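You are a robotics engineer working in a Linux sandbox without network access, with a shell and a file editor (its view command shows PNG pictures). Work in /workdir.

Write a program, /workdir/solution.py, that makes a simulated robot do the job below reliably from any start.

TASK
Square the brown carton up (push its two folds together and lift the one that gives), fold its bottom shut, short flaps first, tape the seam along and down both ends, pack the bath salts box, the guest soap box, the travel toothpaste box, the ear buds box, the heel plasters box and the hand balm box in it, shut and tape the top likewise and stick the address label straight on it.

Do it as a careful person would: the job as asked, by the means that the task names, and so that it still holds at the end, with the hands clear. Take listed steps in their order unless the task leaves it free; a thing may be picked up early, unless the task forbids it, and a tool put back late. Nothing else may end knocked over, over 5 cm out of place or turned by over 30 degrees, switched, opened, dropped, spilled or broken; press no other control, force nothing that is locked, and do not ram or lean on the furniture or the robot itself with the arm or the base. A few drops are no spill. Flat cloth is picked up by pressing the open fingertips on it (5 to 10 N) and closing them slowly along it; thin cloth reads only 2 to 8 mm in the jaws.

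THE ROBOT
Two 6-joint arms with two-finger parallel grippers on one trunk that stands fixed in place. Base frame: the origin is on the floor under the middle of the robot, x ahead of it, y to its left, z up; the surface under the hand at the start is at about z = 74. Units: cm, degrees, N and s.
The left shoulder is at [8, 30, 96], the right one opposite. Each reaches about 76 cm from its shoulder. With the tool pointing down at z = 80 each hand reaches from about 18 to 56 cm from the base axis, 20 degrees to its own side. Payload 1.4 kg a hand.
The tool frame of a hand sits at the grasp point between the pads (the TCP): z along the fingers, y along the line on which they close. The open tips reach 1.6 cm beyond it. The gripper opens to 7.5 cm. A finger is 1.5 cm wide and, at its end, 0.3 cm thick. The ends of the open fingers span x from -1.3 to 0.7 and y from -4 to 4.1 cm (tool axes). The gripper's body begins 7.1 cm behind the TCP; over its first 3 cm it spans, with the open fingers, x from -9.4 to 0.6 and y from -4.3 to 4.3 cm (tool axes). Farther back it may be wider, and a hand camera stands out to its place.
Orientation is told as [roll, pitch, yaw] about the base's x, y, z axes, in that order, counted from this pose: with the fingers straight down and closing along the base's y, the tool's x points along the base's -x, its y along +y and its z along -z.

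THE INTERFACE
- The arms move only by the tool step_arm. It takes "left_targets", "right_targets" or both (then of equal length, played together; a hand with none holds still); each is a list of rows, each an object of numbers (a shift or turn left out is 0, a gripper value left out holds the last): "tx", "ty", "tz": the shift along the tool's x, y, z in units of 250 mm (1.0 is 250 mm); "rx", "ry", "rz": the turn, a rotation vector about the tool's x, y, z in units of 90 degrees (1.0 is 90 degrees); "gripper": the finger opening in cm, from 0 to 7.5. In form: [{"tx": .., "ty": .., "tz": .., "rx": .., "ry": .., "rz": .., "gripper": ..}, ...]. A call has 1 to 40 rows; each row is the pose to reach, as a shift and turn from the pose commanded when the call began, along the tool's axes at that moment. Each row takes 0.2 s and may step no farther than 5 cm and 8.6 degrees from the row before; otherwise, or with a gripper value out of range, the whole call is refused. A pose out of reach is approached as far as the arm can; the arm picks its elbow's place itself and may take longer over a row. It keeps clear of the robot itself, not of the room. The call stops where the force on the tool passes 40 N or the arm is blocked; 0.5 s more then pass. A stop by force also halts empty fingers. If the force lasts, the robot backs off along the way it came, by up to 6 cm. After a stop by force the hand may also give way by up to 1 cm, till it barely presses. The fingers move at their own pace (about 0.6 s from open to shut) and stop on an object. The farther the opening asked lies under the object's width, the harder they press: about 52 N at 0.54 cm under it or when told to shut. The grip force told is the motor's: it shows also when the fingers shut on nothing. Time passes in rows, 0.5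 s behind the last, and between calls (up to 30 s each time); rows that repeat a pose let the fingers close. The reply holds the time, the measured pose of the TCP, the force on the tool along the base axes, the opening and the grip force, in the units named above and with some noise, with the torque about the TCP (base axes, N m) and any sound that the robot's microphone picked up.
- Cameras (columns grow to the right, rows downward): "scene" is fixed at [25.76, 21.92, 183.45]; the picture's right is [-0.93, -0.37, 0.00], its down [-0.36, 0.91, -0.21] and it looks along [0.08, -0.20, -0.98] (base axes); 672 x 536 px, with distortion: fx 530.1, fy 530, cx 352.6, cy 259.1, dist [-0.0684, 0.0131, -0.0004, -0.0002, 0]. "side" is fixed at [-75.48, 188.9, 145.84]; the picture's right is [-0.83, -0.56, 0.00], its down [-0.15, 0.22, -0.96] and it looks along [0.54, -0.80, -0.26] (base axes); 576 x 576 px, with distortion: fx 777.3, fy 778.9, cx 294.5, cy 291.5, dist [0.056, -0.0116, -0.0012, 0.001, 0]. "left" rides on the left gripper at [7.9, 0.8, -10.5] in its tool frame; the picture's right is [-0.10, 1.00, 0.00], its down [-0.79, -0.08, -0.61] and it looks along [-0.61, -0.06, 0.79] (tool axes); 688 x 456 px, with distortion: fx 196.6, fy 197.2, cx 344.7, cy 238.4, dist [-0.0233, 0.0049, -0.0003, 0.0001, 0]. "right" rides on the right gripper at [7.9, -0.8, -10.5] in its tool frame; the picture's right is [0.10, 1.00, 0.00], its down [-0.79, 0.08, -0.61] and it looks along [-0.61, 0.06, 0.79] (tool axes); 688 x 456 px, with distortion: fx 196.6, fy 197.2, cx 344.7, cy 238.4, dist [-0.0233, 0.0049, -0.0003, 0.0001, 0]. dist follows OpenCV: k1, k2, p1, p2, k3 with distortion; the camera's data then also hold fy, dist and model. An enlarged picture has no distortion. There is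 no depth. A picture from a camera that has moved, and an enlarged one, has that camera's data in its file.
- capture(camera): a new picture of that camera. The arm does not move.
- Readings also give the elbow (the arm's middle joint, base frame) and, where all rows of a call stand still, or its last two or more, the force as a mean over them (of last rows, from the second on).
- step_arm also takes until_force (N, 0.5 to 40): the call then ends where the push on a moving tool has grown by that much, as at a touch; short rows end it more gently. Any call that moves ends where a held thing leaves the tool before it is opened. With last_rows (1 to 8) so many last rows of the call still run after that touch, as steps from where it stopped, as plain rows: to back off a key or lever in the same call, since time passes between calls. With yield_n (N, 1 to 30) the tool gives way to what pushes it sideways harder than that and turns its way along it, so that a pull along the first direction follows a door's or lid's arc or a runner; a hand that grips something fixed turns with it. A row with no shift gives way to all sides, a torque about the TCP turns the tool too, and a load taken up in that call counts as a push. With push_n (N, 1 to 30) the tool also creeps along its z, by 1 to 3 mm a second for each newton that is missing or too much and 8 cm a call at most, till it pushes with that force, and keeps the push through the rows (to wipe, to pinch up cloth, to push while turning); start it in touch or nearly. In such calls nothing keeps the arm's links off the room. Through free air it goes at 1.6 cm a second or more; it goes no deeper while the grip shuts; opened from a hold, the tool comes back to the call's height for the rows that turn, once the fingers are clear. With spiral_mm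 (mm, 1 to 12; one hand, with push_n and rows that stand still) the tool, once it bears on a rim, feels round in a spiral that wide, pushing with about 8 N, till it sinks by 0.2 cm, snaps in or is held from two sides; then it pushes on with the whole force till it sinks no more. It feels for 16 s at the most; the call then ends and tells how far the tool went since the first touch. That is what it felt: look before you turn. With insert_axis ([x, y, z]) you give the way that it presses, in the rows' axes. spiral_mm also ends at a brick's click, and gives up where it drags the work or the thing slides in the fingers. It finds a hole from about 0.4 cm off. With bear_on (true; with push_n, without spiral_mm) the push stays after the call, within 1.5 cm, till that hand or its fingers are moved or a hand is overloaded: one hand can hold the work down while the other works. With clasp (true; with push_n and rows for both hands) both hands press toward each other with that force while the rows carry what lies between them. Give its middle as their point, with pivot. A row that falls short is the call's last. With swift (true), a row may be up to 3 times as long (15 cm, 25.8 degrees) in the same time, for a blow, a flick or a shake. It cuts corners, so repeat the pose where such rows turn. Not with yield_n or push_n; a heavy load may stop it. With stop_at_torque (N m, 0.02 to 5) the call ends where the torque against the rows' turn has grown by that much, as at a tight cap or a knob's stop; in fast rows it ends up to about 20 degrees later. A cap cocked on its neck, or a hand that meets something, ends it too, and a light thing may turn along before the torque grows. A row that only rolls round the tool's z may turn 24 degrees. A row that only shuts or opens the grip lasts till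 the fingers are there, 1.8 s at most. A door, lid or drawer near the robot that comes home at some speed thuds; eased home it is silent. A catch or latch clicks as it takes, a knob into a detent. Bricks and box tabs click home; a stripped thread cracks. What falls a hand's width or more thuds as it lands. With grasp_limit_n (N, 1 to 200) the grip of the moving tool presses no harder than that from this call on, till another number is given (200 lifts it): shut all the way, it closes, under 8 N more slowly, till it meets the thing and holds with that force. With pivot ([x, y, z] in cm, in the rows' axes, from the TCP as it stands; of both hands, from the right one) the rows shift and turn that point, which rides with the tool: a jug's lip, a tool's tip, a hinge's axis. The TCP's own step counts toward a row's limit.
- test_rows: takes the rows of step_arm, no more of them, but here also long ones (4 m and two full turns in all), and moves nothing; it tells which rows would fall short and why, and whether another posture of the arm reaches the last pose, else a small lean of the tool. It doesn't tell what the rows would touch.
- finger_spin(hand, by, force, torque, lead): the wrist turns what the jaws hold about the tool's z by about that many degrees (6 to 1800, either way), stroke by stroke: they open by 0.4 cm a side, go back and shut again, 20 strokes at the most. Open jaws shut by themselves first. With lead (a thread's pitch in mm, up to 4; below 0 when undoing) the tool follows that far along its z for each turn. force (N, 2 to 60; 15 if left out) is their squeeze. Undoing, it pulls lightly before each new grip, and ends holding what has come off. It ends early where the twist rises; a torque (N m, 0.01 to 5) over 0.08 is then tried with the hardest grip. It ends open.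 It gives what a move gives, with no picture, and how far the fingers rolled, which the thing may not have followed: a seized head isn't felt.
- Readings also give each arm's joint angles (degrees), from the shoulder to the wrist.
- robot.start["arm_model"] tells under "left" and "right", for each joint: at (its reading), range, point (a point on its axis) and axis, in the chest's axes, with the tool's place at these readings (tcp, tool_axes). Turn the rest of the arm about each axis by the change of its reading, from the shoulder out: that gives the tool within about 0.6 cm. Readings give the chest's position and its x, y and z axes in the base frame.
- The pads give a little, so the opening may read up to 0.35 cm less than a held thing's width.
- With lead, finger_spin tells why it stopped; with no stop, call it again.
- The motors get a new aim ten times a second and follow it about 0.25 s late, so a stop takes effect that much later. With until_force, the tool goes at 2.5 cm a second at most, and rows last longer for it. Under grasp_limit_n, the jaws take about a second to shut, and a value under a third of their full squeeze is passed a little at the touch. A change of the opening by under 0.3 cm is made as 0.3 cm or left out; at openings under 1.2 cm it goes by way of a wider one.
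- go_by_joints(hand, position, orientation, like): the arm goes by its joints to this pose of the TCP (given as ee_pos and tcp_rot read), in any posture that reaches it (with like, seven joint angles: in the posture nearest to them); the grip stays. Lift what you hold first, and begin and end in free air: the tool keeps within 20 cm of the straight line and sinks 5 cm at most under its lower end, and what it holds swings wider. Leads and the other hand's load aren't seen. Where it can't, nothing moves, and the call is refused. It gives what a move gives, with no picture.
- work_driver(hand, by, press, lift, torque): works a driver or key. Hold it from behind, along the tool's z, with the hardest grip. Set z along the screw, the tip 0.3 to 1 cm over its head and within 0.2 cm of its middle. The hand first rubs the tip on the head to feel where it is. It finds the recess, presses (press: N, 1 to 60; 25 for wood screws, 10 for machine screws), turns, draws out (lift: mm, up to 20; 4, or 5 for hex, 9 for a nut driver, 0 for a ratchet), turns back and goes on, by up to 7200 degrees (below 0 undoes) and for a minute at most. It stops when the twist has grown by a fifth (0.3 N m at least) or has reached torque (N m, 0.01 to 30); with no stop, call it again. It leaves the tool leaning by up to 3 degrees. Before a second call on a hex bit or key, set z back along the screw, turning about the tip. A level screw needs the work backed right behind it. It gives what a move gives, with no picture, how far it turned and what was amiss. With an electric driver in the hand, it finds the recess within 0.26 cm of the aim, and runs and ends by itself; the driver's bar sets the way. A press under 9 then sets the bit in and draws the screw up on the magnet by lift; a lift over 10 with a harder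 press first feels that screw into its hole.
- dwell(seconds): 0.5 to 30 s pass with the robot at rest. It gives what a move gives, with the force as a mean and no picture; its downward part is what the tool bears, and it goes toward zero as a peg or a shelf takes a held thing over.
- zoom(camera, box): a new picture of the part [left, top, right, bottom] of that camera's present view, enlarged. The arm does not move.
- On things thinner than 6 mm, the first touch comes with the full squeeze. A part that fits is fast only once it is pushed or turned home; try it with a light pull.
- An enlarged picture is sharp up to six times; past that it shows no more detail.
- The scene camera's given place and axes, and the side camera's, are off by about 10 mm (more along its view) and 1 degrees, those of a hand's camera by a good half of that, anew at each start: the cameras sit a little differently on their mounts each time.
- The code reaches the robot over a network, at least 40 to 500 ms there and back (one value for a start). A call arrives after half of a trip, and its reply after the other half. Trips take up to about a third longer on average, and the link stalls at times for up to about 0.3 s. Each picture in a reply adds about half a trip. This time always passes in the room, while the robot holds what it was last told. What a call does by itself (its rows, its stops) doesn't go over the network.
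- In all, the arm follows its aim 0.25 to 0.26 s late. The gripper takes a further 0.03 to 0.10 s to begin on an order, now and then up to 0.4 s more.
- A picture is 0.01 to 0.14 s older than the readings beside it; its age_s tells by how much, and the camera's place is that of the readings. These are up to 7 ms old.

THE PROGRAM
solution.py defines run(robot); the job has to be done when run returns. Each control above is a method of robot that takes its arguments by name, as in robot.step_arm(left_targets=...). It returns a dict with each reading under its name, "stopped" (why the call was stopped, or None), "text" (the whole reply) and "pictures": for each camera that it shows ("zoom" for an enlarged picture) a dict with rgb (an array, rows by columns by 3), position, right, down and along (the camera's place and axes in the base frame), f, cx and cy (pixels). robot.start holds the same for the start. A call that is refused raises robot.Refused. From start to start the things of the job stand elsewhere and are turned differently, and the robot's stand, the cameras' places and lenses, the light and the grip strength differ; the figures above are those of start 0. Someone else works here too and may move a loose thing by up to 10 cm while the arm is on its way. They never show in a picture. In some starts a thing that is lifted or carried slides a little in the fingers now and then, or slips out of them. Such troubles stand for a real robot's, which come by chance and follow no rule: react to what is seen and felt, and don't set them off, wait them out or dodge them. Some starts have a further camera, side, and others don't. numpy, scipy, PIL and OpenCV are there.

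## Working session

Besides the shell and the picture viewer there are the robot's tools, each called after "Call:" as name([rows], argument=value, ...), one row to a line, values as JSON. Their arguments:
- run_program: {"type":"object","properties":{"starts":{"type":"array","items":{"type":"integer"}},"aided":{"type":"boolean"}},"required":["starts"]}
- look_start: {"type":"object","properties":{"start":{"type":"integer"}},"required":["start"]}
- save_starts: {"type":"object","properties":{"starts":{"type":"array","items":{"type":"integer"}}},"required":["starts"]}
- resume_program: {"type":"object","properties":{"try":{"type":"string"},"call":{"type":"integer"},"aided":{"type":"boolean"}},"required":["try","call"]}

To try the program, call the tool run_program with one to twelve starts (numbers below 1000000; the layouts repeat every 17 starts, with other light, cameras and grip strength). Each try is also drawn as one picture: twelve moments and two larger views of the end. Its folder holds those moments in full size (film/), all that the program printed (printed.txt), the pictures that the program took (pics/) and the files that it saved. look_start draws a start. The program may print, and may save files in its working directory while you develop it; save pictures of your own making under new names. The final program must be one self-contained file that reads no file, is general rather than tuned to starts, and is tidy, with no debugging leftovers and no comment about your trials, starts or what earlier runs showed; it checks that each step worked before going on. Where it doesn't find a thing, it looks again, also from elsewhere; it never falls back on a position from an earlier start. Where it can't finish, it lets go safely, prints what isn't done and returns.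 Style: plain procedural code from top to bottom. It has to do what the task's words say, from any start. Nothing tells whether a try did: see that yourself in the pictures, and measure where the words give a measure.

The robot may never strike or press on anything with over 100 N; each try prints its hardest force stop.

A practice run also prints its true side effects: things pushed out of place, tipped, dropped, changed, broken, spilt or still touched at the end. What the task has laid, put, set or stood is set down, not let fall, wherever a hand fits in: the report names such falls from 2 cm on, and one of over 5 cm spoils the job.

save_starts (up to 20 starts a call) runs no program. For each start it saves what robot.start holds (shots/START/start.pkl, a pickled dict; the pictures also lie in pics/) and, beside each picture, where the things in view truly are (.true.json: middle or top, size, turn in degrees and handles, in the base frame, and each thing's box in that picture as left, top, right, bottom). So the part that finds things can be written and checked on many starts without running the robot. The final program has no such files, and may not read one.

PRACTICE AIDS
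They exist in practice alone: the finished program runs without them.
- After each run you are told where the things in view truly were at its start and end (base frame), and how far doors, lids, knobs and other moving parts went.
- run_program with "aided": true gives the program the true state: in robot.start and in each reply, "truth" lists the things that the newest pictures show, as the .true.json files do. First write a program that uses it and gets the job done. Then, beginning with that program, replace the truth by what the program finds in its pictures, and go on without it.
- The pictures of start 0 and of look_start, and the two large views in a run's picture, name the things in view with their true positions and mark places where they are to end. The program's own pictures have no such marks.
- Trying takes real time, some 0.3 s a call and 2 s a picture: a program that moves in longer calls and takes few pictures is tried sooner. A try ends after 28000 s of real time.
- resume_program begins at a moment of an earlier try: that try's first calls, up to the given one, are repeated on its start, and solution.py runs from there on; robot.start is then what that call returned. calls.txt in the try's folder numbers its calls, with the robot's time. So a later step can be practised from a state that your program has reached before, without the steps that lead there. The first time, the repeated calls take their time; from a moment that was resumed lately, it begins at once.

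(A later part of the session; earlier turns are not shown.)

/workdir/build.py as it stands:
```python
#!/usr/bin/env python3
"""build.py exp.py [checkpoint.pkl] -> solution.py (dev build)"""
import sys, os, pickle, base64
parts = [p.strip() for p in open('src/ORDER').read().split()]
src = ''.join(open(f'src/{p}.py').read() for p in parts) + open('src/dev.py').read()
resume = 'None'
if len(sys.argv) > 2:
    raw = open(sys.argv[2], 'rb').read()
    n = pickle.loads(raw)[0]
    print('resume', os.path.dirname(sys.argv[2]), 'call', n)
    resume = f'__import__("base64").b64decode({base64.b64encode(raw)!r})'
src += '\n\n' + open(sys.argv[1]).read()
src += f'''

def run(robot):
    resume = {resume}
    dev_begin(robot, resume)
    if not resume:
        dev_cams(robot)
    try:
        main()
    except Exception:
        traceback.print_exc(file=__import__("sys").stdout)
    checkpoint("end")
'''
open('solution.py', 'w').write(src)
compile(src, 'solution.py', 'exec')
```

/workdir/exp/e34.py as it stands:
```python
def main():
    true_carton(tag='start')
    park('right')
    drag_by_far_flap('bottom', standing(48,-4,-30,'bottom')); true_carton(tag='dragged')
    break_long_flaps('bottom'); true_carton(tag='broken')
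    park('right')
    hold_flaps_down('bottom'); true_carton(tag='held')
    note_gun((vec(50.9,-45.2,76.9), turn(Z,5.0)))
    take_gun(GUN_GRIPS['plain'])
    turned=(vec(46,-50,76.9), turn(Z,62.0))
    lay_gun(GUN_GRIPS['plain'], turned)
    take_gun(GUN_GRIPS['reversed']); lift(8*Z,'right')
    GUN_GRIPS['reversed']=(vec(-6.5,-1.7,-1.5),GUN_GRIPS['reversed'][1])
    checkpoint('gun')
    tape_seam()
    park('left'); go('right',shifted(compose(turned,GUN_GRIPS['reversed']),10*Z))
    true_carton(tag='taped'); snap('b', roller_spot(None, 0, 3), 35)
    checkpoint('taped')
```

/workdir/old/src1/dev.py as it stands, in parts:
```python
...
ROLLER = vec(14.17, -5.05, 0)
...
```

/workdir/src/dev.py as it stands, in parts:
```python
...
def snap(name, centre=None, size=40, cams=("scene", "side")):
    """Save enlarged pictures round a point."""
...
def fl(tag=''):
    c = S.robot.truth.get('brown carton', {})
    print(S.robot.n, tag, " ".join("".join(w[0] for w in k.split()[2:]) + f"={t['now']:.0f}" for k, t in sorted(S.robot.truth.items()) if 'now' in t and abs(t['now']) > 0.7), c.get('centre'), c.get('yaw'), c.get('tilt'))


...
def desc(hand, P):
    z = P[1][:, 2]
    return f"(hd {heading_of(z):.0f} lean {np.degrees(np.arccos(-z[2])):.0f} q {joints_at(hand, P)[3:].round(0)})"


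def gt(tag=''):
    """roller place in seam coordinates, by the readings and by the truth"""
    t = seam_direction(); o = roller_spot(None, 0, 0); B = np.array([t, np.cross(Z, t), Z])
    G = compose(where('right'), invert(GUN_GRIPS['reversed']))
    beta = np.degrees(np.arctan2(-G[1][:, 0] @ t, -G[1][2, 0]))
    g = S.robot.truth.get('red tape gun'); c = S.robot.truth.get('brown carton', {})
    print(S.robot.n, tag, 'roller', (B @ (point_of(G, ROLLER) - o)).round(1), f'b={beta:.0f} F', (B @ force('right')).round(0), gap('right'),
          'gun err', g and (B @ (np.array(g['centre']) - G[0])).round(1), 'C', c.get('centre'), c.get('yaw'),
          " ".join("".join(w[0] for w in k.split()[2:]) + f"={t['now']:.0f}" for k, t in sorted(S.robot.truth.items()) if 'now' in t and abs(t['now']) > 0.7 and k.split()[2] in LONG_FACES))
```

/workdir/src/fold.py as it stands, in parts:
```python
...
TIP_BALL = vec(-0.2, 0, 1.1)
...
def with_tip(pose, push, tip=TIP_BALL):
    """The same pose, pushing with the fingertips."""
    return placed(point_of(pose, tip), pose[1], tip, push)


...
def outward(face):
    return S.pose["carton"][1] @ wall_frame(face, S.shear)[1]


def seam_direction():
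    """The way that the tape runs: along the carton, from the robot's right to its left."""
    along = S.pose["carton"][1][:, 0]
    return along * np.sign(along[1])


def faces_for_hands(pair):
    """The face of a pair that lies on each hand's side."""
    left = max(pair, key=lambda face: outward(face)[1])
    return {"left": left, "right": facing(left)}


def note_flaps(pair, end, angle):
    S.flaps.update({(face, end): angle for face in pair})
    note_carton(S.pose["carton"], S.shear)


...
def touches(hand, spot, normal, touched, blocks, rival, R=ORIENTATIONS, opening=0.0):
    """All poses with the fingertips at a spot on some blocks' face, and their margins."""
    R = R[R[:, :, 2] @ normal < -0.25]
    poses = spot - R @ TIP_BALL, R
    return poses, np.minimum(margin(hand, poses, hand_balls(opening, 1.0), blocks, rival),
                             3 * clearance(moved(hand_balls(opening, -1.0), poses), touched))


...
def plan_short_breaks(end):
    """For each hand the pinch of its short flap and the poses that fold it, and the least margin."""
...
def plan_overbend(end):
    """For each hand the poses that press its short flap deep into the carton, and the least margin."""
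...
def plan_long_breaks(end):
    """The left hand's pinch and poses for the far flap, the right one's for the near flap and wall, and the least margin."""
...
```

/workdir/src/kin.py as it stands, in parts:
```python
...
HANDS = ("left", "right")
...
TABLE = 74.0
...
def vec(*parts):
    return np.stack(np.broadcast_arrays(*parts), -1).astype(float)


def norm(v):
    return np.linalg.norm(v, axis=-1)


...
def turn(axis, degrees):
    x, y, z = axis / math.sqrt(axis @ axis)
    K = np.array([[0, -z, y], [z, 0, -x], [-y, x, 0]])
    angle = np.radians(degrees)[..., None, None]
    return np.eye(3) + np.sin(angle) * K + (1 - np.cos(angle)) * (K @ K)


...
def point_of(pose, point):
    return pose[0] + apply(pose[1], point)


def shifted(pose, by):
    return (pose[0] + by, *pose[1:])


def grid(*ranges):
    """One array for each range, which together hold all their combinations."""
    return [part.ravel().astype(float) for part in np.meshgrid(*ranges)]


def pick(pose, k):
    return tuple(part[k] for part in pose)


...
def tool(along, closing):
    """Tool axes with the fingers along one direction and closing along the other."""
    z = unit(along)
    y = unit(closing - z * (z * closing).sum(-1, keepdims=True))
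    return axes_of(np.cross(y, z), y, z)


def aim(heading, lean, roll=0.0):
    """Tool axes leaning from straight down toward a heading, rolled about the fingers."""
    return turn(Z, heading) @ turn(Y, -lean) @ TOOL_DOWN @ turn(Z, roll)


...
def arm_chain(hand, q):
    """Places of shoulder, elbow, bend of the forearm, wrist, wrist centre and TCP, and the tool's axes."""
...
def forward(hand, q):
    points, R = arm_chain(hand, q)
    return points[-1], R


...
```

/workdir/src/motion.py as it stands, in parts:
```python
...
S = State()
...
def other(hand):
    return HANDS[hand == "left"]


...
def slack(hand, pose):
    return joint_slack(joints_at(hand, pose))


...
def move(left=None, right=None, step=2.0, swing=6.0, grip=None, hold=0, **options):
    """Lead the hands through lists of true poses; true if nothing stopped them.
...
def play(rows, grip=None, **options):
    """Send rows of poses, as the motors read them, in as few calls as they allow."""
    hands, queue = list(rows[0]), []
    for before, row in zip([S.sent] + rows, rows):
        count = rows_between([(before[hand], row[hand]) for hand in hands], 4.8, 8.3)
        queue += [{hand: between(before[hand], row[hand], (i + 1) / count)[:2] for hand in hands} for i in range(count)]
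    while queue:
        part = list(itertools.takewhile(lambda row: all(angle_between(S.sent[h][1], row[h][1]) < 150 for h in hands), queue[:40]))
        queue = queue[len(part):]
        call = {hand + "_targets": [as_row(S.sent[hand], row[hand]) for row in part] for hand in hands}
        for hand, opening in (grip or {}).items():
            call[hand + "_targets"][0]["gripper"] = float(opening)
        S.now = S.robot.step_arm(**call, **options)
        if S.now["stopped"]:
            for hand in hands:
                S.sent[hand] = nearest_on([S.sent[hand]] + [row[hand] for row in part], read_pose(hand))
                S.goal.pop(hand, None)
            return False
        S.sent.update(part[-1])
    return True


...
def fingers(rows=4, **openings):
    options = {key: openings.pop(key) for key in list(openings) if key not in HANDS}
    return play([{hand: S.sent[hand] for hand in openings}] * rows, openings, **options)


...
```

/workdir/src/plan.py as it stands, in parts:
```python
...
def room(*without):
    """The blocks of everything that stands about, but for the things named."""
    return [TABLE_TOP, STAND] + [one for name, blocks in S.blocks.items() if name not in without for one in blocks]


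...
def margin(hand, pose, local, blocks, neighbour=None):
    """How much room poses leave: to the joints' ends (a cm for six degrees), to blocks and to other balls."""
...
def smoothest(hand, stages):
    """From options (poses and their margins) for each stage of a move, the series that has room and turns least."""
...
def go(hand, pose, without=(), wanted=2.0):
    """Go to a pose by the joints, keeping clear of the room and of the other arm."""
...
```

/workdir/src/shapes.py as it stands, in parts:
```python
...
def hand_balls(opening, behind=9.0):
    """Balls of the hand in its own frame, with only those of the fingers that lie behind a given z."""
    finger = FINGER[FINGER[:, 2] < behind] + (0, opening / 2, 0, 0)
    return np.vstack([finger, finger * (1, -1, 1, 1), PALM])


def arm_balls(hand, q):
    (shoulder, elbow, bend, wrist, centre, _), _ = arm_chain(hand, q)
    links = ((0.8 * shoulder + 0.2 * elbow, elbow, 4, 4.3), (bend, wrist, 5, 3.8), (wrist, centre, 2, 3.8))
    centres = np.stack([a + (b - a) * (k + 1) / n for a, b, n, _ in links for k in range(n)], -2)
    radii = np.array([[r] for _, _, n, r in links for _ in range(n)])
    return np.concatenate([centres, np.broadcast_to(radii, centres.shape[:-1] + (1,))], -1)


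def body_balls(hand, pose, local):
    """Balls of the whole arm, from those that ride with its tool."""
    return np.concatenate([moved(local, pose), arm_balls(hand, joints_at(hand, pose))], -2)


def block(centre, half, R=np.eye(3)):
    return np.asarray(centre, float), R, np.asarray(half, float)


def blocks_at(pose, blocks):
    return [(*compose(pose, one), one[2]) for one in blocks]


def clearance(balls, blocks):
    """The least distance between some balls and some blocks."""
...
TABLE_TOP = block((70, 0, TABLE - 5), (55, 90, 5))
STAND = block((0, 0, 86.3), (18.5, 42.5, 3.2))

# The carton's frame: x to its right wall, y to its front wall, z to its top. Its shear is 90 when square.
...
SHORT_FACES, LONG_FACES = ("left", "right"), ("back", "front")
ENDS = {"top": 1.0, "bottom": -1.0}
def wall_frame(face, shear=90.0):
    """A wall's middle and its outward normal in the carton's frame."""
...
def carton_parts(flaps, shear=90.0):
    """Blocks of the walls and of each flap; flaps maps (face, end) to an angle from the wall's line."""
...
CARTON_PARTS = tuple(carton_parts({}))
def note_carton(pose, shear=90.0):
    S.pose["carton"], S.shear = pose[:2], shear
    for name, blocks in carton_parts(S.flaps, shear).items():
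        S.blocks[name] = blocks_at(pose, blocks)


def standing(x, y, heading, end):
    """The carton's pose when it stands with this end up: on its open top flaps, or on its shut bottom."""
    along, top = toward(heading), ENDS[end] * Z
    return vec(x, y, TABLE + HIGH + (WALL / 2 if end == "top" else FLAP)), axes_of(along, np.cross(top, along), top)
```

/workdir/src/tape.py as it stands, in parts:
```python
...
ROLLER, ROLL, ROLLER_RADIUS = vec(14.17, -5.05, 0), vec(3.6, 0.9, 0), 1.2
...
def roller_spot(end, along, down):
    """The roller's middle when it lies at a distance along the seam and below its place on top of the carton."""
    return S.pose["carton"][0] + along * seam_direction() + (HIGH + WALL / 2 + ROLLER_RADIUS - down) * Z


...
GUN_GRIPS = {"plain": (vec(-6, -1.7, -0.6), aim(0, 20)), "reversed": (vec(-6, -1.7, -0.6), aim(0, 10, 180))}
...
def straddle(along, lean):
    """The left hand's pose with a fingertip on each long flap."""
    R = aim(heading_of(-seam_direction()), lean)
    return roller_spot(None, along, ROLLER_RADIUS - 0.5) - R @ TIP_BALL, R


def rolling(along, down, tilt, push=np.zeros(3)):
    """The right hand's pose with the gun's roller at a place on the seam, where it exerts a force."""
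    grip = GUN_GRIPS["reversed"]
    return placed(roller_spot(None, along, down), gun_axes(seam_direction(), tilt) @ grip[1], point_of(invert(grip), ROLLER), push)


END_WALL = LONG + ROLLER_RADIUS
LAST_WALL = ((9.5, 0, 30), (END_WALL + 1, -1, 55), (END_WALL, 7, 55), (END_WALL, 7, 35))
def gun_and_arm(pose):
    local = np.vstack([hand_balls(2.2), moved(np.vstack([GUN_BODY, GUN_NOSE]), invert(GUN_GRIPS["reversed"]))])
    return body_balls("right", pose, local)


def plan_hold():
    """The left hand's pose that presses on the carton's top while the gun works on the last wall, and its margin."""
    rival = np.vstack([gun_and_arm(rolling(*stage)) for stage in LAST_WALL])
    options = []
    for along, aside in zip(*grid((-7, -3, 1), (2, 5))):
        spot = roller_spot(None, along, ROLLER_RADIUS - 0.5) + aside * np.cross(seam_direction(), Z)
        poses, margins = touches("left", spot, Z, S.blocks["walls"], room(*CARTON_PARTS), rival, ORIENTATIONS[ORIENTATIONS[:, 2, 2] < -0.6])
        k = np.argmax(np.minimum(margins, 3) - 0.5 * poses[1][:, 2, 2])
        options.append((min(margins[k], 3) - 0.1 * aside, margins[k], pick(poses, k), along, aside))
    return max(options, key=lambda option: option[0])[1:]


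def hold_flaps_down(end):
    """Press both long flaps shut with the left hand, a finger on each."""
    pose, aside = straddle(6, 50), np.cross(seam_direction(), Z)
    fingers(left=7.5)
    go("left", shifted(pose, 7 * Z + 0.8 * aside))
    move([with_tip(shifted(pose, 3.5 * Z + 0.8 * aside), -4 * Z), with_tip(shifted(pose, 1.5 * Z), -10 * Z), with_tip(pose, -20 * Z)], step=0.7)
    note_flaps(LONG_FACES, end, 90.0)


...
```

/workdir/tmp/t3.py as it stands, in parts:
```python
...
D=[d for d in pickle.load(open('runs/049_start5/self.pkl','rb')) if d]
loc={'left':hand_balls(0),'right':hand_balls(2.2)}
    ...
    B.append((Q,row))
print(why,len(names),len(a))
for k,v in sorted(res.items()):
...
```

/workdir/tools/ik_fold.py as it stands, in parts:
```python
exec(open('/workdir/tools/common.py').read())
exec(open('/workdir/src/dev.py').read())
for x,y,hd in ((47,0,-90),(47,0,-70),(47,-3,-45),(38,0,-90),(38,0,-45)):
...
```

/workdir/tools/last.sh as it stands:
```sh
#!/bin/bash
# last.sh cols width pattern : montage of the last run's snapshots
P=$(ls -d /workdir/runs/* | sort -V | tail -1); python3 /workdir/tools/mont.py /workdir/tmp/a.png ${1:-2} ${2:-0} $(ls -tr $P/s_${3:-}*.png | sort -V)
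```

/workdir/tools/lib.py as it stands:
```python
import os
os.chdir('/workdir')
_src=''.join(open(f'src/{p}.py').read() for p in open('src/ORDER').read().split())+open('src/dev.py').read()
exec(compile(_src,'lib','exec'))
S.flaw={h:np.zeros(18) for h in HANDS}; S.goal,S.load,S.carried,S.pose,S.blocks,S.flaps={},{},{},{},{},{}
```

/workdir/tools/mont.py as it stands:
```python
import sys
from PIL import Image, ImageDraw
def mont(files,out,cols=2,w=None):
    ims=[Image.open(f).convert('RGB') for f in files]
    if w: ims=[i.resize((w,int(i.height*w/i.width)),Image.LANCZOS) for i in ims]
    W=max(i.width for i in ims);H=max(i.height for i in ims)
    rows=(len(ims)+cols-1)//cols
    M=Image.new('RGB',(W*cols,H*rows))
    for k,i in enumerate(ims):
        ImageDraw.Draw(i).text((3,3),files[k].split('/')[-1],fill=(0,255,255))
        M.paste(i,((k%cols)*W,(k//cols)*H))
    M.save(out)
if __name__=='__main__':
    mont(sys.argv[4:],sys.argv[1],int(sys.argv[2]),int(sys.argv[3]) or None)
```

```bash
cd /workdir && cat > tmp/t4.py <<'EOF'
exec(open('/workdir/tmp/t3.py').read().split("print(why")[0])
from scipy.optimize import minimize
# all rows: free ones before the first failing row
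free=[];hit=[]
for Q,row in B:
    for k in range(9,(row-1) if row else 40,2): free.append((Q['left'][k],Q['right'][k]))
    if row: hit.append((Q['left'][row-1],Q['right'][row-1]))
def frames(h,q):
    P,R=arm_chain(h,q); A=turn(Z,q[:,0])
    return {'upper':(P[0],A@turn(Y,q[:,1])),'fore':(P[1],A@turn(Y,q[:,1]+q[:,2]-90)),'wrist':(P[3],A@turn(Y,q[:,1]+q[:,2]+q[:,3]-180)),'tool':(P[5],R)}
F={n:[frames(h,np.array([x[i] for x in s])) for i,h in enumerate(HANDS)] for n,s in (('free',free),('hit',hit))}
# distance of the other arm's model balls to probe points on a link: smallest seen in free rows -> upper bound of radius there
def probe(link,p):
    out=[]
    for n,s in (('free',free),('hit',hit)):
        d=[]
        for i,h in enumerate(HANDS):
            o=other(h); q=np.array([x[1-i] for x in s]); b=body_balls(o,forward(o,q),loc[o])
            c=point_of(F[n][i][link],np.array(p,float))
            d.append((norm(b[...,:3]-c[:,None])-b[...,3]).min(1))
        out.append(np.minimum(*d))
    return out
for link,ps in (('upper',[(0,0,13),(0,0,20),(0,0,26.4)]),('fore',[(6,0,6),(12,0,6),(18,0,6),(24.5,0,6),(12,0,3)]),('wrist',[(0,0,-3.7),(0,0,-7.4),(3,0,-3),(3,0,-7)]),('tool',[(-4.4,0,-13),(-4.4,0,-9),(0,0,-8),(0,0,-3),(0,0,0),(8.5,0,-12)])):
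    for p in ps:
        f,h=probe(link,p); print(link,p,np.percentile(f,[0,0.2,1]).round(1),np.sort(h)[:6].round(1))
print([ (Q['left'][row-1].round(0),Q['right'][row-1].round(0),row) for Q,row in B if row][:0])
for (Q,t) in D[:60]:
    if 'short' in t: print(t[:150].replace('\n',' | '))
EOF
python3 tmp/t4.py | cut -c1-170 | head -32
```

```text
upper (0, 0, 13) [ 4.1  8.9 16.8] [ 6.8 10.8 11.9 14.4 18.3 18.5]
upper (0, 0, 20) [ 4.2  7.6 12.8] [ 3.6  6.6  8.8 11.1 13.7 14.2]
upper (0, 0, 26.4) [ 3.5  7.6 10.2] [ 5.1  6.7 10.  10.3 10.7 10.7]
fore (6, 0, 6) [1.  3.6 6.4] [4.2 4.9 5.3 5.5 5.5 5.5]
fore (12, 0, 6) [2.9 3.5 4.9] [2.9 3.7 3.7 3.8 3.9 3.9]
fore (18, 0, 6) [2.7 3.4 4.4] [3.4 3.5 3.5 3.6 3.7 3.7]
fore (24.5, 0, 6) [2.8 3.1 4.1] [3.8 3.9 4.3 4.4 4.5 4.5]
fore (12, 0, 3) [2.  4.2 5.7] [2.8 4.2 4.2 4.4 4.5 4.5]
wrist (0, 0, -3.7) [2.8 3.1 3.9] [3.7 4.1 4.2 4.5 4.5 5. ]
wrist (0, 0, -7.4) [2.8 3.1 3.7] [3.1 3.2 3.3 4.  4.1 4.4]
wrist (3, 0, -3) [0.  1.1 2.4] [2.4 3.  3.5 3.9 4.  4.2]
wrist (3, 0, -7) [0.5 1.  2. ] [3.3 3.3 3.4 3.5 3.5 3.9]
tool (-4.4, 0, -13) [1.9 2.8 3.7] [2.8 3.2 3.3 3.7 4.3 4.5]
tool (-4.4, 0, -9) [2.6 3.4 4.1] [3.8 4.8 5.4 5.5 5.6 5.7]
tool (0, 0, -8) [0.6 1.9 3.1] [3.  3.6 4.3 4.4 4.8 5. ]
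tool (0, 0, -3) [-0.1  0.9  1.8] [2.2 2.8 2.9 3.  3.  3.1]
tool (0, 0, 0) [-0.5  0.3  0.9] [0.7 0.9 1.3 1.3 1.5 1.5]
tool (8.5, 0, -12) [0.8 1.2 1.6] [1.3 1.3 1.4 1.4 1.4 1.8]
[]
right hand would fall short: row 32 (row 32: the arm would meet the other arm; short by 0.7 cm and 1.0 degrees; another posture of the arm reaches the
left hand would fall short: row 34, 35, 36 (row 34: the arm would meet the other arm; short by 0.5 cm and 1.0 degrees; no clear posture reaches the la
right hand would fall short: row 25 (row 25: the arm would meet the other arm; short by 0.5 cm and 1.0 degrees; another posture of the arm reaches the
left hand would fall short: row 35 (row 35: the arm would meet the other arm; short by 0.3 cm and 0.0 degrees; another posture of the arm reaches the 
left hand would fall short: row 23 (row 23: the arm would meet the other arm; short by 0.4 cm and 0.0 degrees; another posture of the arm reaches the 
left hand would fall short: row 37, 38, 39, 40 (row 37: the arm would meet the other arm; short by 0.4 cm and 1.0 degrees; another posture of the arm 
right hand would fall short: row 34 (row 34: the arm would meet the other arm; short by 0.4 cm and 1.0 degrees; another posture of the arm reaches the
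right hand would fall short: row 37, 38, 39, 40 (row 37: the arm would meet the other arm; short by 0.6 cm and 1.0 degrees; no clear posture reaches t
left hand would fall short: row 40 (row 40: the arm would meet the other arm; short by 0.5 cm and 0.0 degrees; another posture of the arm reaches the 
left hand would fall short: row 27, 28, 29, 30 (row 27: the arm would meet the other arm; short by 0.6 cm and 1.0 degrees; another posture of the arm 
left hand would fall short: row 35 (row 35: the arm would meet the other arm; short by 0.3 cm and 0.0 degrees; no clear posture reaches the last pose 
```

```bash
cd /workdir && python3 - <<'EOF'
s=open('src/shapes.py').read()
s=s.replace('''    links = ((0.8 * shoulder + 0.2 * elbow, elbow, 4, 4.3), (bend, wrist, 5, 3.8), (wrist, centre, 2, 3.8))''',
'''    links = ((0.8 * shoulder + 0.2 * elbow, elbow, 4, 4.5), (elbow, bend, 1, 6.0), (elbow, elbow, 1, 7.5), (bend, wrist, 5, 4.2), (wrist, centre, 2, 4.2))''')
s=s.replace('''STAND = block((0, 0, 86.3), (18.5, 42.5, 3.2))''','''STAND = block((0, 0, 86.3), (18.5, 42.5, 3.2))
MAST = block((-2.5, 0, 125), (4, 4, 40))''')
open('src/shapes.py','w').write(s)
s=open('src/plan.py').read()
s=s.replace("[TABLE_TOP, STAND]","[TABLE_TOP, STAND, MAST]")
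open('src/plan.py','w').write(s)
s=open('src/motion.py').read()
s=s.replace('''        if S.now["stopped"]:''','''        if S.now["stopped"] or "as far as the arm can" in S.now["text"]:''')
open('src/motion.py','w').write(s)
s=open('src/tape.py').read()
old=s[s.index("def plan_hold"):s.index("def hold_flaps_down")]
new='''def plan_hold():
    """The left hand's pose that presses on the carton's top while the gun works on the last wall, and its margin."""
    rival = np.vstack([gun_and_arm(rolling(*stage)) for stage in LAST_WALL])
    heading, lean, along = grid(range(-130, -50, 10), (36, 46, 56), (-4, 0, 4))
    R = aim(heading, lean)
    poses = roller_spot(None, along[:, None], ROLLER_RADIUS - 0.5) + 5 * np.cross(seam_direction(), Z) - R @ TIP_BALL, R
    margins = margin("left", poses, hand_balls(0, 1.0), room(*CARTON_PARTS), rival)
    k = np.argmax(margins)
    return margins[k], pick(poses, k), along[k]


'''
s=s.replace(old,new)
open('src/tape.py','w').write(s)
EOF
cat > tmp/t2.py <<'EOF'
exec(open('/workdir/tools/lib.py').read())
E=END_WALL
for L in (10,25):
 GUN_GRIPS['reversed']=(vec(-6, -1.7, -0.6), aim(0, L, 180))
 for end in ENDS:
  print(end,L)
  for hd in (-18,-25,-32):
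    row=[]
    for x,y in ((47,-10),(47,-5),(47,0),(50,-10),(50,-5),(50,0),(53,-10),(53,-5)):
        S.flaps={(f,e):90 for f in SHORT_FACES+LONG_FACES for e in {'bottom',end}}
        note_carton(standing(x,y,hd,end))
        P=[rolling(*st) for st in ((-E-2,4,10),(-E,-1,10),(0,0,10))+LAST_WALL]
        m=min(min(slack('right',p)/6, clearance(gun_and_arm(p),[STAND,MAST])) for p in P)
        h=plan_hold()
        row.append("%4.1f %4.1f (%2d)"%(m,h[0],h[2]))
    print("%4d"%hd,' |'.join(row))
EOF
time python3 tmp/t2.py
```

```text
top 10
 -18 -0.4  4.5 (-4) | 0.6  4.8 (-4) | 0.6  5.1 (-4) | 0.1  3.9 (-4) | 0.6  4.5 (-4) | 0.6  4.5 (-4) | 0.6  3.7 (-4) | 1.5  3.7 (-4)
 -25  0.6  3.9 (-4) | 0.6  4.1 (-4) | 0.6  3.9 (-4) | 0.7  3.3 (-4) | 0.7  3.9 (-4) | 0.7  3.4 (-4) | 1.4  3.2 (-4) | 2.2  3.3 (-4)
 -32  0.6  3.5 (-4) | 0.6  3.0 (-4) | 0.6  0.8 ( 4) | 1.1  2.3 (-4) | 1.1  1.6 (-4) | 1.1  0.7 ( 4) | 2.1  1.1 ( 0) | 3.0  0.5 ( 4)
bottom 10
 -18  1.2  4.5 (-4) | 2.6  4.5 (-4) | 3.7  4.5 (-4) | 1.5  3.7 (-4) | 2.9  3.7 (-4) | 2.3  4.3 (-4) |-1.4  3.1 (-4) |-1.4  3.7 (-4)
 -25  2.4  3.9 (-4) | 3.5  3.9 (-4) | 3.3  2.7 (-4) | 2.7  3.3 (-4) | 4.2  3.3 (-4) | 5.3  1.9 ( 0) | 2.9  2.7 (-4) | 2.8  2.8 (-4)
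 -32  3.8  3.0 (-4) | 3.6  1.2 ( 0) | 3.3 -0.0 ( 4) | 4.1  1.7 (-4) | 5.9  0.7 ( 0) | 5.4 -0.4 ( 4) | 4.5  0.8 ( 4) | 5.5 -0.0 ( 4)
top 25
 -18  0.0  4.5 (-4) | 0.0  4.8 (-4) | 0.0  5.1 (-4) | 1.4  3.9 (-4) | 1.7  4.5 (-4) | 0.4  4.5 (-4) |-1.4  3.7 (-4) |-1.4  3.7 (-4)
 -25 -0.0  3.9 (-4) |-0.0  4.1 (-4) |-0.0  3.9 (-4) | 1.5  3.3 (-4) | 1.5  3.9 (-4) | 1.5  3.4 (-4) | 1.5  3.2 (-4) | 1.2  3.3 (-4)
 -32 -0.0  3.5 (-4) |-0.0  3.0 (-4) |-0.0  0.8 ( 4) | 1.5  2.3 (-4) | 1.5  1.6 (-4) | 1.5  0.7 ( 4) | 3.4  1.1 ( 0) | 3.4  0.5 ( 4)
bottom 25
 -18 -1.4  4.5 (-4) |-1.4  4.5 (-4) |-1.4  4.5 (-4) |-1.4  3.7 (-4) |-1.4  3.7 (-4) |-1.4  4.3 (-4) |-1.4  3.1 (-4) |-1.4  3.7 (-4)
 -25  1.9  3.9 (-4) | 1.3  3.9 (-4) | 0.9  2.7 (-4) |-1.4  3.3 (-4) |-1.4  3.3 (-4) |-1.4  1.9 ( 0) |-1.4  2.7 (-4) |-1.4  2.8 (-4)
 -32  2.0  3.0 (-4) | 2.0  1.2 ( 0) | 2.1 -0.0 ( 4) | 1.9  1.7 (-4) | 1.6  0.7 ( 0) |-1.4 -0.4 ( 4) |-1.4  0.8 ( 4) |-1.4 -0.0 ( 4)
real	0m1.726s
user	0m1.661s
sys	0m0.253s
```

```bash
cd /workdir && cat > tmp/t.py <<'EOF'
exec(open('/workdir/tools/lib.py').read())
for end in ENDS:
  for x,y,hd in ((51,-6,-25),(50,-8,-28),(48,-6,-25),(50,-8,-32),(50,-4,-40),(47,-2,-50)):
    S.flaps={} if end=='bottom' else {(f,'bottom'):90 for f in SHORT_FACES+LONG_FACES}
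    note_carton(standing(x,y,hd,end)); t=time.time()
    m=[plan_short_breaks(end)[-1],plan_overbend(end)[-1]]; note_flaps(SHORT_FACES,end,90)
    r=plan_long_breaks(end)
    print(end,x,y,hd,np.round(m+[r[-1],slack('left',shifted(straddle(6,50),7*Z))/6],1),desc('left',r[1][0]),desc('right',r[2][0]),desc('right',r[3][1]))
EOF
python3 tmp/t.py
```

```text
top 51 -6 -25 [ 1.8 -0.3  2.5 12.2] (hd -25 lean 42 q [23. -6. -7.]) (hd 51 lean 25 q [ 46. -14.  43.]) (hd 65 lean 60 q [-13. -47. -39.])
top 50 -8 -28 [ 1.8 -0.3  2.  12.4] (hd -28 lean 42 q [24. -5. -6.]) (hd 62 lean 16 q [ 60. -12.  42.]) (hd 62 lean 60 q [-16. -47. -38.])
top 48 -6 -25 [ 1.8 -0.2  2.  11.3] (hd -25 lean 36 q [32. -6. -9.]) (hd 86 lean 17 q [ 66. -16.  40.]) (hd 65 lean 60 q [-16. -47. -38.])
top 50 -8 -32 [ 1.   0.1  2.  12.3] (hd -32 lean 42 q [24. -2. -2.]) (hd 58 lean 16 q [ 58. -11.  47.]) (hd 58 lean 60 q [-22. -43. -32.])
top 50 -4 -40 [ 1.1  0.4  2.1 10.9] (hd -40 lean 42 q [23.  7.  8.]) (hd 10 lean 39 q [ 13.  19. -99.]) (hd 50 lean 60 q [-34. -28. -18.])
top 47 -2 -50 [ 2.8 -0.4  2.5  9.7] (hd -50 lean 36 q [34. 12. 18.]) (hd 88 lean 33 q [ 47. -31.  65.]) (hd 40 lean 60 q [-43.  -9.  -5.])
bottom 51 -6 -25 [-0.2 -0.3  2.2 10.8] (hd -25 lean 54 q [14. -8. -6.]) (hd 10 lean 38 q [36.  7. 51.]) (hd 65 lean 60 q [  4. -47. -39.])
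bottom 50 -8 -28 [-0.7 -0.3  2.2 10.8] (hd -28 lean 54 q [15. -7. -5.]) (hd 7 lean 38 q [35.  8. 53.]) (hd 62 lean 60 q [  2. -47. -38.])
bottom 48 -6 -25 [ 1.5 -0.3  2.  10.9] (hd -25 lean 48 q [24. -8. -8.]) (hd 10 lean 38 q [35.  8. 53.]) (hd 65 lean 60 q [  2. -47. -38.])
bottom 50 -8 -32 [-6.   0.1  2.2 11. ] (hd -32 lean 54 q [15. -3. -2.]) (hd 3 lean 38 q [36. 12. 57.]) (hd 58 lean 60 q [ -4. -43. -32.])
bottom 50 -4 -40 [-6.8  0.   2.2 11.4] (hd -40 lean 54 q [14.  9.  7.]) (hd -14 lean 55 q [24. 42. 78.]) (hd 50 lean 60 q [-15. -28. -18.])
bottom 47 -2 -50 [ 0.8 -0.4  2.1 11.3] (hd -50 lean 48 q [26. 17. 16.]) (hd 8 lean 36 q [ 38.  22. -83.]) (hd 40 lean 60 q [-21.  -9.  -5.])
```

```bash
cd /workdir && sed -i "s/standing(48,-4,-30,'bottom')/standing(49,-7,-23,'bottom')/" exp/e34.py && python3 - <<'EOF'
s=open('/workdir/src/dev.py').read()
old=s[s.index("    print(S.robot.n, tag, 'roller'"):]
s=s.replace(old,'''    print(S.robot.n, tag, 'roller', (B @ (point_of(G, ROLLER) - o)).round(1), f'b={beta:.0f}', 'C', c.get('centre'), c.get('yaw'))
''')
open('/workdir/src/dev.py','w').write(s)
EOF
python3 build.py exp/e34.py runs/039_start5/ck_foldedleft.pkl
```

```text
resume runs/039_start5 call 114
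```

Call:
resume_program(try="runs/039_start5", call=114, aided=true)

```text
start 5: the program ran to its end; ended at 426 s after 98 calls; force stops 0; side effects: parcel gun is still touched; picture: runs/050_start5/film.png
truly, at the start (base frame, cm): brown carton middle [50.3, 3.5, 74.2], turned -90.0 degrees; bath salts box middle [52.3, 31.6, 76.0], turned -140.0 degrees; brown carton inside top [45.8, 3.5, 81.8], turned -90.0 degrees; guest soap box middle [43.6, 20.6, 75.5], turned 149.0 degrees; travel toothpaste box middle [70.2, 3.2, 75.4], turned -93.0 degrees; ear buds box middle [60.4, -30.4, 75.9], turned 28.0 degrees; heel plasters box middle [54.5, 46.1, 75.2], turned -149.0 degrees; hand balm box middle [46.7, -31.2, 76.0], turned -75.0 degrees; address label middle [69.8, 25.5, 81.5], turned -74.0 degrees; brown carton back bottom flap middle [41.3, -11.5, 75.1], turned to 0.0 degrees (shut 90.0, open 0.0); brown carton right bottom flap middle [41.7, -15.0, 74.4], turned to -0.0 degrees (shut 90.0, open 0.0); brown carton back wall middle [50.2, -11.5, 75.1], turned to 178.0 degrees (shut 90.0, open 0.0); brown carton front bottom flap middle [41.4, 3.5, 74.2], turned to 0.0 degrees (shut 90.0, open 0.0); brown carton left bottom flap middle [41.8, 7.0, 74.8], turned to 0.0 degrees (shut 90.0, open 0.0); brown carton left wall middle [50.3, 7.0, 74.8], turned to 2.0 degrees (shut 90.0, open 0.0); brown carton back top flap middle [59.1, -11.5, 75.1], turned to 0.0 degrees (shut 90.0, open 0.0)
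truly, at the end (base frame, cm): brown carton middle [45.4, -14.3, 86.6], turned -25.0 degrees; bath salts box middle [52.3, 31.6, 76.0], turned -140.0 degrees; brown carton inside top [48.6, -7.3, 91.1], turned -25.0 degrees; guest soap box middle [43.6, 21.0, 75.5], turned 151.0 degrees; travel toothpaste box middle [70.2, 3.2, 75.4], turned -93.0 degrees; ear buds box middle [60.4, -30.4, 75.9], turned 28.0 degrees; heel plasters box middle [54.5, 46.1, 75.2], turned -149.0 degrees; hand balm box middle [46.7, -31.2, 76.0], turned -75.0 degrees; address label middle [69.8, 25.5, 81.5], turned -74.0 degrees; red tape gun middle [45.4, -50.2, 86.0], turned 62.0 degrees; brown carton front top flap middle [45.4, -14.2, 77.8], turned to 1.0 degrees (shut 90.0, open 0.0)
truly, parts that move: brown carton back bottom flap turns from 90 (shut) to 0 (open) degrees: 0 at the start, 0 to 90.3 on the way, 90.3 at the end; brown carton right bottom flap turns from 90 (shut) to 0 (open) degrees: -0 at the start, -0 to 91 on the way, 90.9 at the end; brown carton back wall turns from 90 (shut) to 0 (open) degrees: 178 at the start, 91.9 to 178 on the way, 92.6 at the end; brown carton front bottom flap turns from 90 (shut) to 0 (open) degrees: 0 at the start, 0 to 90.4 on the way, 90.3 at the end; brown carton left bottom flap turns from 90 (shut) to 0 (open) degrees: 0 at the start, 0 to 94.2 on the way, 94.1 at the end; brown carton left wall turns from 90 (shut) to 0 (open) degrees: 2 at the start, 2 to 88.1 on the way, 87.4 at the end; brown carton back top flap turns from 90 (shut) to 0 (open) degrees: 0 at the start, 0 to 0 on the way, 0 at the end; brown carton right wall turns from 90 (shut) to 0 (open) degrees: 87.6 at the start, 87.4 to 87.8 on the way, 87.4 at the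 end
116 C start O=[44.2 -2.  86.6] hd=-56 e3=[ 0.  0. -1.] th=88 err=0.0 bb=1 lb=94 rb=90
126 C dragged O=[48.7 -6.9 86.6] hd=-24 e3=[-0. -0. -1.] th=87 err=0.0 lb=94 rb=90
break long 2.1 (hd -24 lean 48 q [23. -6. -7.]) (hd -24 lean 48 q [ 18. -12. -13.]) (hd 18 lean 33 q [43. -0. 49.]) (hd 18 lean 33 q [34.  3. 54.]) (hd 66 lean 60 q [  7. -49. -41.])
144 back bbf=2 bw=93 fbf=53 lbf=94 lw=87 rbf=90 rw=87 [45.4, -13.3, 86.6] -25.0 90
158 C broken O=[48.8 -7.5 86.6] hd=-25 e3=[ 0. -0. -1.] th=87 err=0.0 bb=33 fb=53 ft=2 lb=94 rb=90
164 C held O=[48.8 -7.4 86.6] hd=-25 e3=[-0.  0. -1.] th=87 err=0.1 bb=90 fb=90 ft=2 lb=94 lt=1 rb=90
== checkpoint gun at call 181 t=323.6
  [call 184 heard: rip]
184 press roller [-12.3   0.3  -4.9] b=9 C [45.3, -14.2, 86.6] -25.0
185 up roller [-13.    0.3  -2.5] b=10 C [45.3, -14.2, 86.6] -25.0
  [call 186 heard: rip]
186 over roller [-10.3  -0.2   0.2] b=10 C [45.3, -14.2, 86.6] -25.0
  [call 187 heard: rip, rip, rip]
187 half roller [ 0.1 -0.1 -0.1] b=11 C [45.3, -14.2, 86.6] -25.0
  [call 191 heard: rip, rip, rip, rip, rip]
191 9.5 roller [ 9.2  0.4 -0.4] b=30 C [45.3, -14.2, 86.6] -25.0
== checkpoint top at call 191 t=366.2
hold 3.277819661485109 [-4.0] (hd -90 lean 56 q [50. 51. 51.])
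194 wall roller [12.8 -0.1 -2.4] b=55 C [45.3, -14.2, 86.6] -25.0
  [call 195 heard: rip]
195 press roller [11.5  0.8 -2. ] b=56 C [45.3, -14.2, 86.6] -25.0
  [call 196 heard: rip]
196 down roller [11.5  0.6 -6.6] b=56 C [45.3, -14.2, 86.6] -25.0
== checkpoint down at call 198 t=388.6
199 48 roller [11.5  0.4 -6.9] b=49 C [45.3, -14.2, 86.6] -25.0
  [call 200 heard: snap]
200 41 roller [11.5  0.2 -6.8] b=42 C [45.3, -14.3, 86.6] -25.0
201 34 roller [11.6 -0.2 -6.6] b=36 C [45.4, -14.3, 86.6] -25.0
202 27 roller [11.7 -0.8 -6.2] b=29 C [45.4, -14.2, 86.6] -25.0
203 off roller [14.7  0.   8. ] b=20 C [45.4, -14.2, 86.6] -25.0
solution.py:1150: UserWarning: Optimal rotation is not uniquely or poorly defined for the given sets of vectors.
  R = Rotation.align_vectors(B - B.mean(0), A - A.mean(0))[0].as_matrix()
210 C taped O=[ 45.1 -22.   86.6] hd=180 e3=[ 0.  0. -1.] th=87 err=0.0 bb=90 fb=90 ft=1 lb=94 lt=1 rb=90
== checkpoint taped at call 212 t=425.4
== checkpoint end at call 212 t=425.4
```

```bash
cd /workdir && tools/last.sh 1 1100
```

```text
(no output)
```

View /workdir/tmp/a.png

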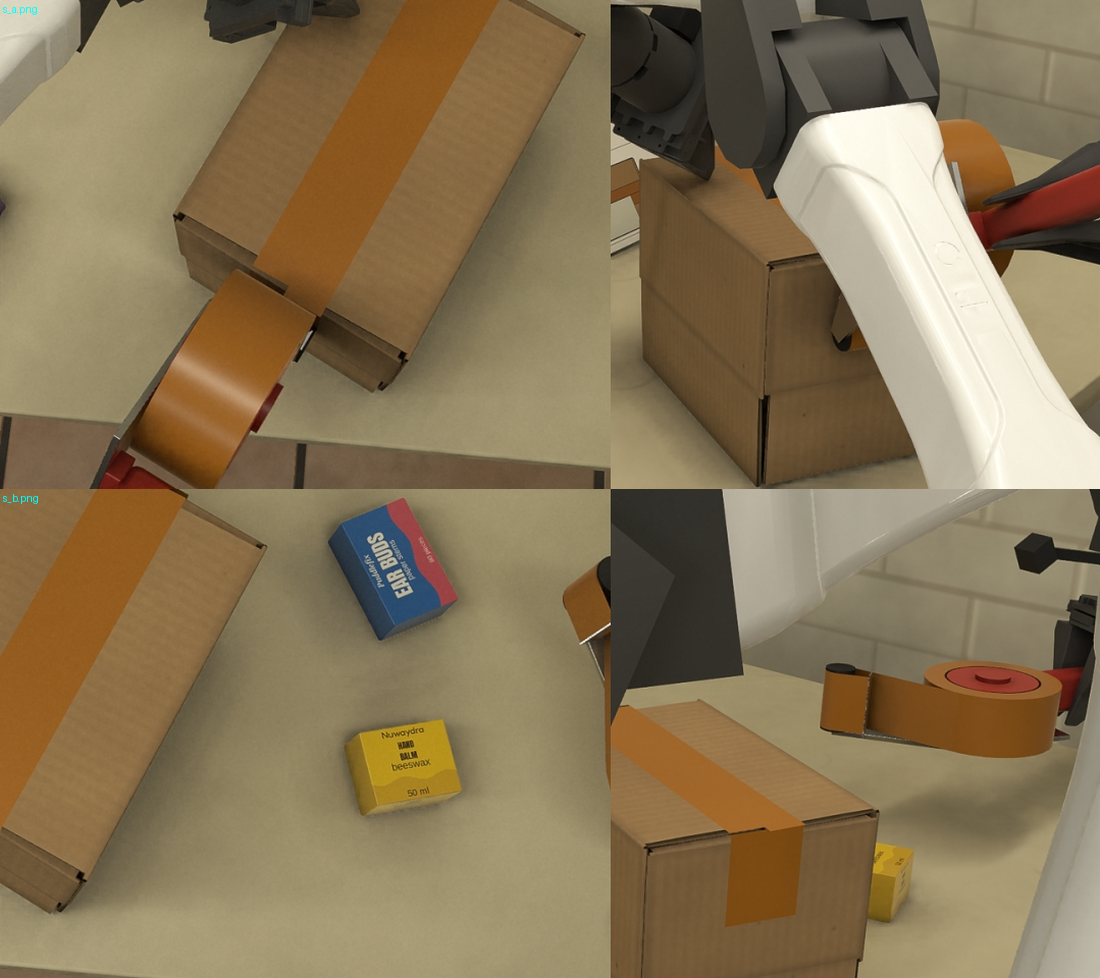

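```bash
cd /workdir && cat > src/turn.py <<'EOF'


# ---------------------------------------------------------------- turning the carton over

CLASP, CLASP_SPREAD = 9.0, 5.0


def carton_blocks(pose):
    return blocks_at(pose, [one for blocks in carton_parts(S.flaps, S.shear).values() for one in blocks])


def lowest(pose):
    return min(centre[2] - abs(R[2]) @ half for centre, R, half in carton_blocks(pose))


def tumble(start, angle, place):
    """The carton's poses as it is turned about the line through its long walls, just clear of the table, to a place."""
    poses = []
    for t in np.linspace(0, 1, 1 + round(abs(angle) / 15)):
        pose = start[0] + t * (place - start[0]) * (1, 1, 0), start[1] @ turn(Y, t * angle)
        poses.append(shifted(pose, (TABLE + 2.0 * (0 < t < 1) - lowest(pose)) * Z))
    return poses


def clasp_spot(pose, face):
    middle, out = wall_frame(face, S.shear)
    return point_of(pose, middle + 0.7 * out + Z), pose[1] @ out


def plan_clasp(poses):
    """Both hands' poses that hold the turning carton by its long walls, and their least margin.

    The right hand turns it with two fingertips, the left one's shut fingers are its pivot."""
    faces, blocks = faces_for_hands(LONG_FACES), room(*CARTON_PARTS)
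    stages = [touches("left", *clasp_spot(pose, faces["left"]), carton_blocks(pose), blocks, None) for pose in poses[::3]]
    margins = np.minimum.reduce([margins for _, margins in stages])
    axes = stages[0][0][1]
    R = axes[np.argmax(np.minimum(margins, 2.5) - axes[:, :, 2] @ outward(faces["left"]))]
    left = [(clasp_spot(pose, faces["left"])[0] - R @ TIP_BALL, R) for pose in poses]
    plans = []
    for angle in range(0, 360, 30):
        closing, inward = turn(Y, angle) @ X, -wall_frame(faces["right"])[1]
        local = tool(turn(closing, np.arange(-50.0, 51, 10)) @ inward, closing)
        plans.append(smoothest("right", [touches("right", *clasp_spot(pose, faces["right"]), carton_blocks(pose), blocks, None,
                                                 pose[1] @ local, CLASP_SPREAD) for pose in poses]))
    right, least = max(plans, key=lambda plan: plan[1])
    return {"left": left, "right": right}, min(least, margins.max())


def turn_carton(angle, place):
    faces = faces_for_hands(LONG_FACES)
    plans = [(poses, *plan_clasp(poses)) for poses in (tumble(S.pose["carton"], sign * angle, place) for sign in ((1, -1) if abs(angle) > 170 else (1,)))]
    poses, paths, least = max(plans, key=lambda plan: plan[2])
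    print("clasp", least, desc("left", paths["left"][0]), *[desc("right", p) for p in paths["right"][::3]])
    out = {hand: outward(faces[hand]) for hand in HANDS}
    fingers(left=0, right=CLASP_SPREAD)
    for hand in HANDS:
        go(hand, shifted(paths[hand][0], 2.5 * out[hand]))
    move(**{hand: paths[hand][:1] for hand in HANDS}, step=0.8)
    pressed = {hand: [with_tip(pose, -CLASP * out[hand] + 0.6 * Z) for pose in paths[hand]] for hand in HANDS}
    move(**{hand: pressed[hand][:1] for hand in HANDS}, step=0.6); fl('clasped')
    for k in range(1, len(poses), 3):
        move(**{hand: pressed[hand][k:k+3] for hand in HANDS}, step=1.0, swing=5.0); snap(f't{k}', poses[k][0], 50); fl(k)
    move(**{hand: [shifted(pressed[hand][-1], -0.5 * Z), paths[hand][-1], shifted(paths[hand][-1], 2.5 * out[hand])] for hand in HANDS}, step=0.8)
    note_carton(poses[-1], S.shear)
EOF
echo "kin motion shapes plan fold tape turn" > src/ORDER
cat > tmp/t.py <<'EOF'
exec(open('/workdir/tools/lib.py').read())
S.flaps={(f,'bottom'):90 for f in SHORT_FACES+LONG_FACES}
for x,y,hd in ((49,-7,-25),(47,-4,-25),(51,-6,-25),(48,-6,-32)):
    note_carton(standing(x,y,hd,'bottom'))
    for a in (180,-180,90,-90):
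        t=time.time(); P=tumble(S.pose['carton'],a,vec(51,-6,0)); paths,m=plan_clasp(P)
        print(x,y,hd,a,round(m,1),desc('left',paths['left'][0]),*[desc('right',p) for p in paths['right'][::6]],round(time.time()-t,1))
EOF
python3 tmp/t.py
```

```text
49 -7 -25 180 -0.5 (hd -84 lean 84 q [-42.  70. -67.]) (hd 38 lean 76 q [-83. -34. 107.]) (hd 70 lean 81 q [-44. -70.   6.]) (hd 29 lean 71 q [-83.  -4. -67.]) 0.4
49 -7 -25 -180 -5.5 (hd -84 lean 84 q [-42.  70. -67.]) (hd 55 lean 73 q [-56. -45. -49.]) (hd 74 lean 85 q [-56. -75.  41.]) (hd 42 lean 56 q [-49. -29. 121.]) 0.4
49 -7 -25 90 1.9 (hd -99 lean 72 q [38. 71. 75.]) (hd 75 lean 73 q [ -8. -68. -19.]) (hd 38 lean 76 q [-77. -20. -69.]) 0.2
49 -7 -25 -90 1.6 (hd -99 lean 72 q [44. 71. 46.]) (hd 49 lean 64 q [-40. -33. -52.]) (hd 82 lean 80 q [ -4. -78.   6.]) 0.2
47 -4 -25 180 -0.5 (hd -84 lean 84 q [-43.  73. -64.]) (hd 19 lean 67 q [-75.   3. 111.]) (hd 70 lean 81 q [-49. -68.   8.]) (hd 29 lean 71 q [-83.  -4. -67.]) 0.5
47 -4 -25 -180 -5.5 (hd -84 lean 84 q [-43.  73. -64.]) (hd 55 lean 73 q [-61. -38. -46.]) (hd 74 lean 85 q [-61. -73.  44.]) (hd 42 lean 56 q [-49. -29. 121.]) 0.4
47 -4 -25 90 1.9 (hd -99 lean 72 q [42. 72. 83.]) (hd 82 lean 80 q [-19. -77.  14.]) (hd 49 lean 64 q [-38. -33. -52.]) 0.3
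47 -4 -25 -90 1.6 (hd -99 lean 72 q [48. 72. 54.]) (hd 49 lean 64 q [-44. -27. -48.]) (hd 82 lean 80 q [ -4. -78.   6.]) 0.3
51 -6 -25 180 -0.5 (hd -84 lean 84 q [-36.  71. -66.]) (hd 48 lean 80 q [-82. -45. 108.]) (hd 70 lean 81 q [-44. -69.   7.]) (hd 29 lean 71 q [-83.  -4. -67.]) 0.4
51 -6 -25 -180 -5.5 (hd -84 lean 84 q [-36.  71. -66.]) (hd 60 lean 81 q [-72. -54. -42.]) (hd 74 lean 85 q [-56. -74.  42.]) (hd 42 lean 56 q [-49. -29. 121.]) 0.4
51 -6 -25 90 1.9 (hd -99 lean 72 q [45. 71. 95.]) (hd 75 lean 73 q [ -9. -67. -16.]) (hd 38 lean 76 q [-77. -20. -69.]) 0.2
51 -6 -25 -90 1.7 (hd -99 lean 72 q [53. 71. 65.]) (hd 38 lean 76 q [-78. -19. -68.]) (hd 75 lean 73 q [-13. -67. -14.]) 0.2
48 -6 -32 180 -0.5 (hd -84 lean 84 q [-41.  70. -67.]) (hd 12 lean 67 q [-76.  11. 115.]) (hd 63 lean 81 q [-59. -61.  14.]) (hd 22 lean 71 q [-83.   8. -63.]) 0.4
48 -6 -32 -180 -6.8 (hd -84 lean 84 q [-41.  70. -67.]) (hd 48 lean 73 q [-65. -31. -42.]) (hd 67 lean 85 q [-72. -66.  49.]) (hd 35 lean 56 q [-57. -20. 129.]) 0.4
48 -6 -32 90 2.2 (hd -99 lean 72 q [39. 71. 76.]) (hd 85 lean 76 q [ 13. -75.  -6.]) (hd 42 lean 64 q [-44. -23. -45.]) 0.2
48 -6 -32 -90 2.3 (hd -99 lean 72 q [42. 71. 62.]) (hd 42 lean 64 q [-47. -20. -44.]) (hd 75 lean 80 q [-36. -73.  28.]) 0.2
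```

```bash
cd /workdir && python3 - <<'EOF'
s=open('src/turn.py').read()
s=s.replace('''def clasp_spot(pose, face):
    middle, out = wall_frame(face, S.shear)
    return point_of(pose, middle + 0.7 * out + Z), pose[1] @ out
''','''def clasp_spot(pose, face):
    middle, out = wall_frame(face, S.shear)
    return point_of(pose, middle + 0.7 * out + S.pivot * Z), pose[1] @ out
''')
s=s.replace('''    plans = [(poses, *plan_clasp(poses)) for poses in (tumble(S.pose["carton"], sign * angle, place) for sign in ((1, -1) if abs(angle) > 170 else (1,)))]
    poses, paths, least = max(plans, key=lambda plan: plan[2])
''','''    poses = tumble(S.pose["carton"], angle, place)
    paths, least = plan_clasp(poses)
''')
open('src/turn.py','w').write(s)
EOF
cat > tmp/t.py <<'EOF'
exec(open('/workdir/tools/lib.py').read())
S.flaps={(f,'bottom'):90 for f in SHORT_FACES+LONG_FACES}
for x,y,hd in ((49,-7,-25),(48,-6,-32)):
  for a in (90,-90):
    note_carton(standing(x,y,hd,'bottom'))
    for S.pivot in (1,3):
        t=time.time(); P=tumble(S.pose['carton'],a,vec(50,-6,0)); paths,m=plan_clasp(P)
        print(x,y,hd,a,round(m,1),desc('left',paths['left'][0]),*[desc('right',p) for p in paths['right'][::6]],round(time.time()-t,1))
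        note_carton(P[-1])
EOF
python3 tmp/t.py
```

```text
49 -7 -25 90 1.6 (hd -99 lean 72 q [41. 71. 60.]) (hd 75 lean 73 q [ -8. -68. -19.]) (hd 38 lean 76 q [-79. -20. -69.]) 0.3
49 -7 -25 90 1.5 (hd -99 lean 72 q [47. 71. 92.]) (hd 82 lean 80 q [ 12. -79.  -4.]) (hd 49 lean 64 q [-49. -31. -51.]) 0.3
49 -7 -25 -90 1.6 (hd -99 lean 72 q [44. 71. 46.]) (hd 49 lean 64 q [-40. -33. -52.]) (hd 82 lean 80 q [ -5. -78.   6.]) 0.3
49 -7 -25 -90 1.6 (hd -99 lean 72 q [45. 71. 52.]) (hd 49 lean 64 q [-44. -28. -49.]) (hd 82 lean 80 q [ -6. -78.   3.]) 0.3
48 -6 -32 90 2.2 (hd -99 lean 72 q [42. 71. 62.]) (hd 85 lean 76 q [ 13. -75.  -6.]) (hd 42 lean 64 q [-45. -23. -45.]) 0.3
48 -6 -32 90 2.2 (hd -99 lean 72 q [48. 71. 90.]) (hd 75 lean 80 q [-24. -75.  21.]) (hd 42 lean 64 q [-55. -21. -44.]) 0.3
48 -6 -32 -90 2.3 (hd -99 lean 72 q [46. 71. 47.]) (hd 42 lean 64 q [-47. -20. -44.]) (hd 75 lean 80 q [-38. -73.  28.]) 0.3
48 -6 -32 -90 2.3 (hd -99 lean 72 q [49. 72. 52.]) (hd 42 lean 64 q [-48. -17. -42.]) (hd 75 lean 80 q [-40. -73.  26.]) 0.3
```

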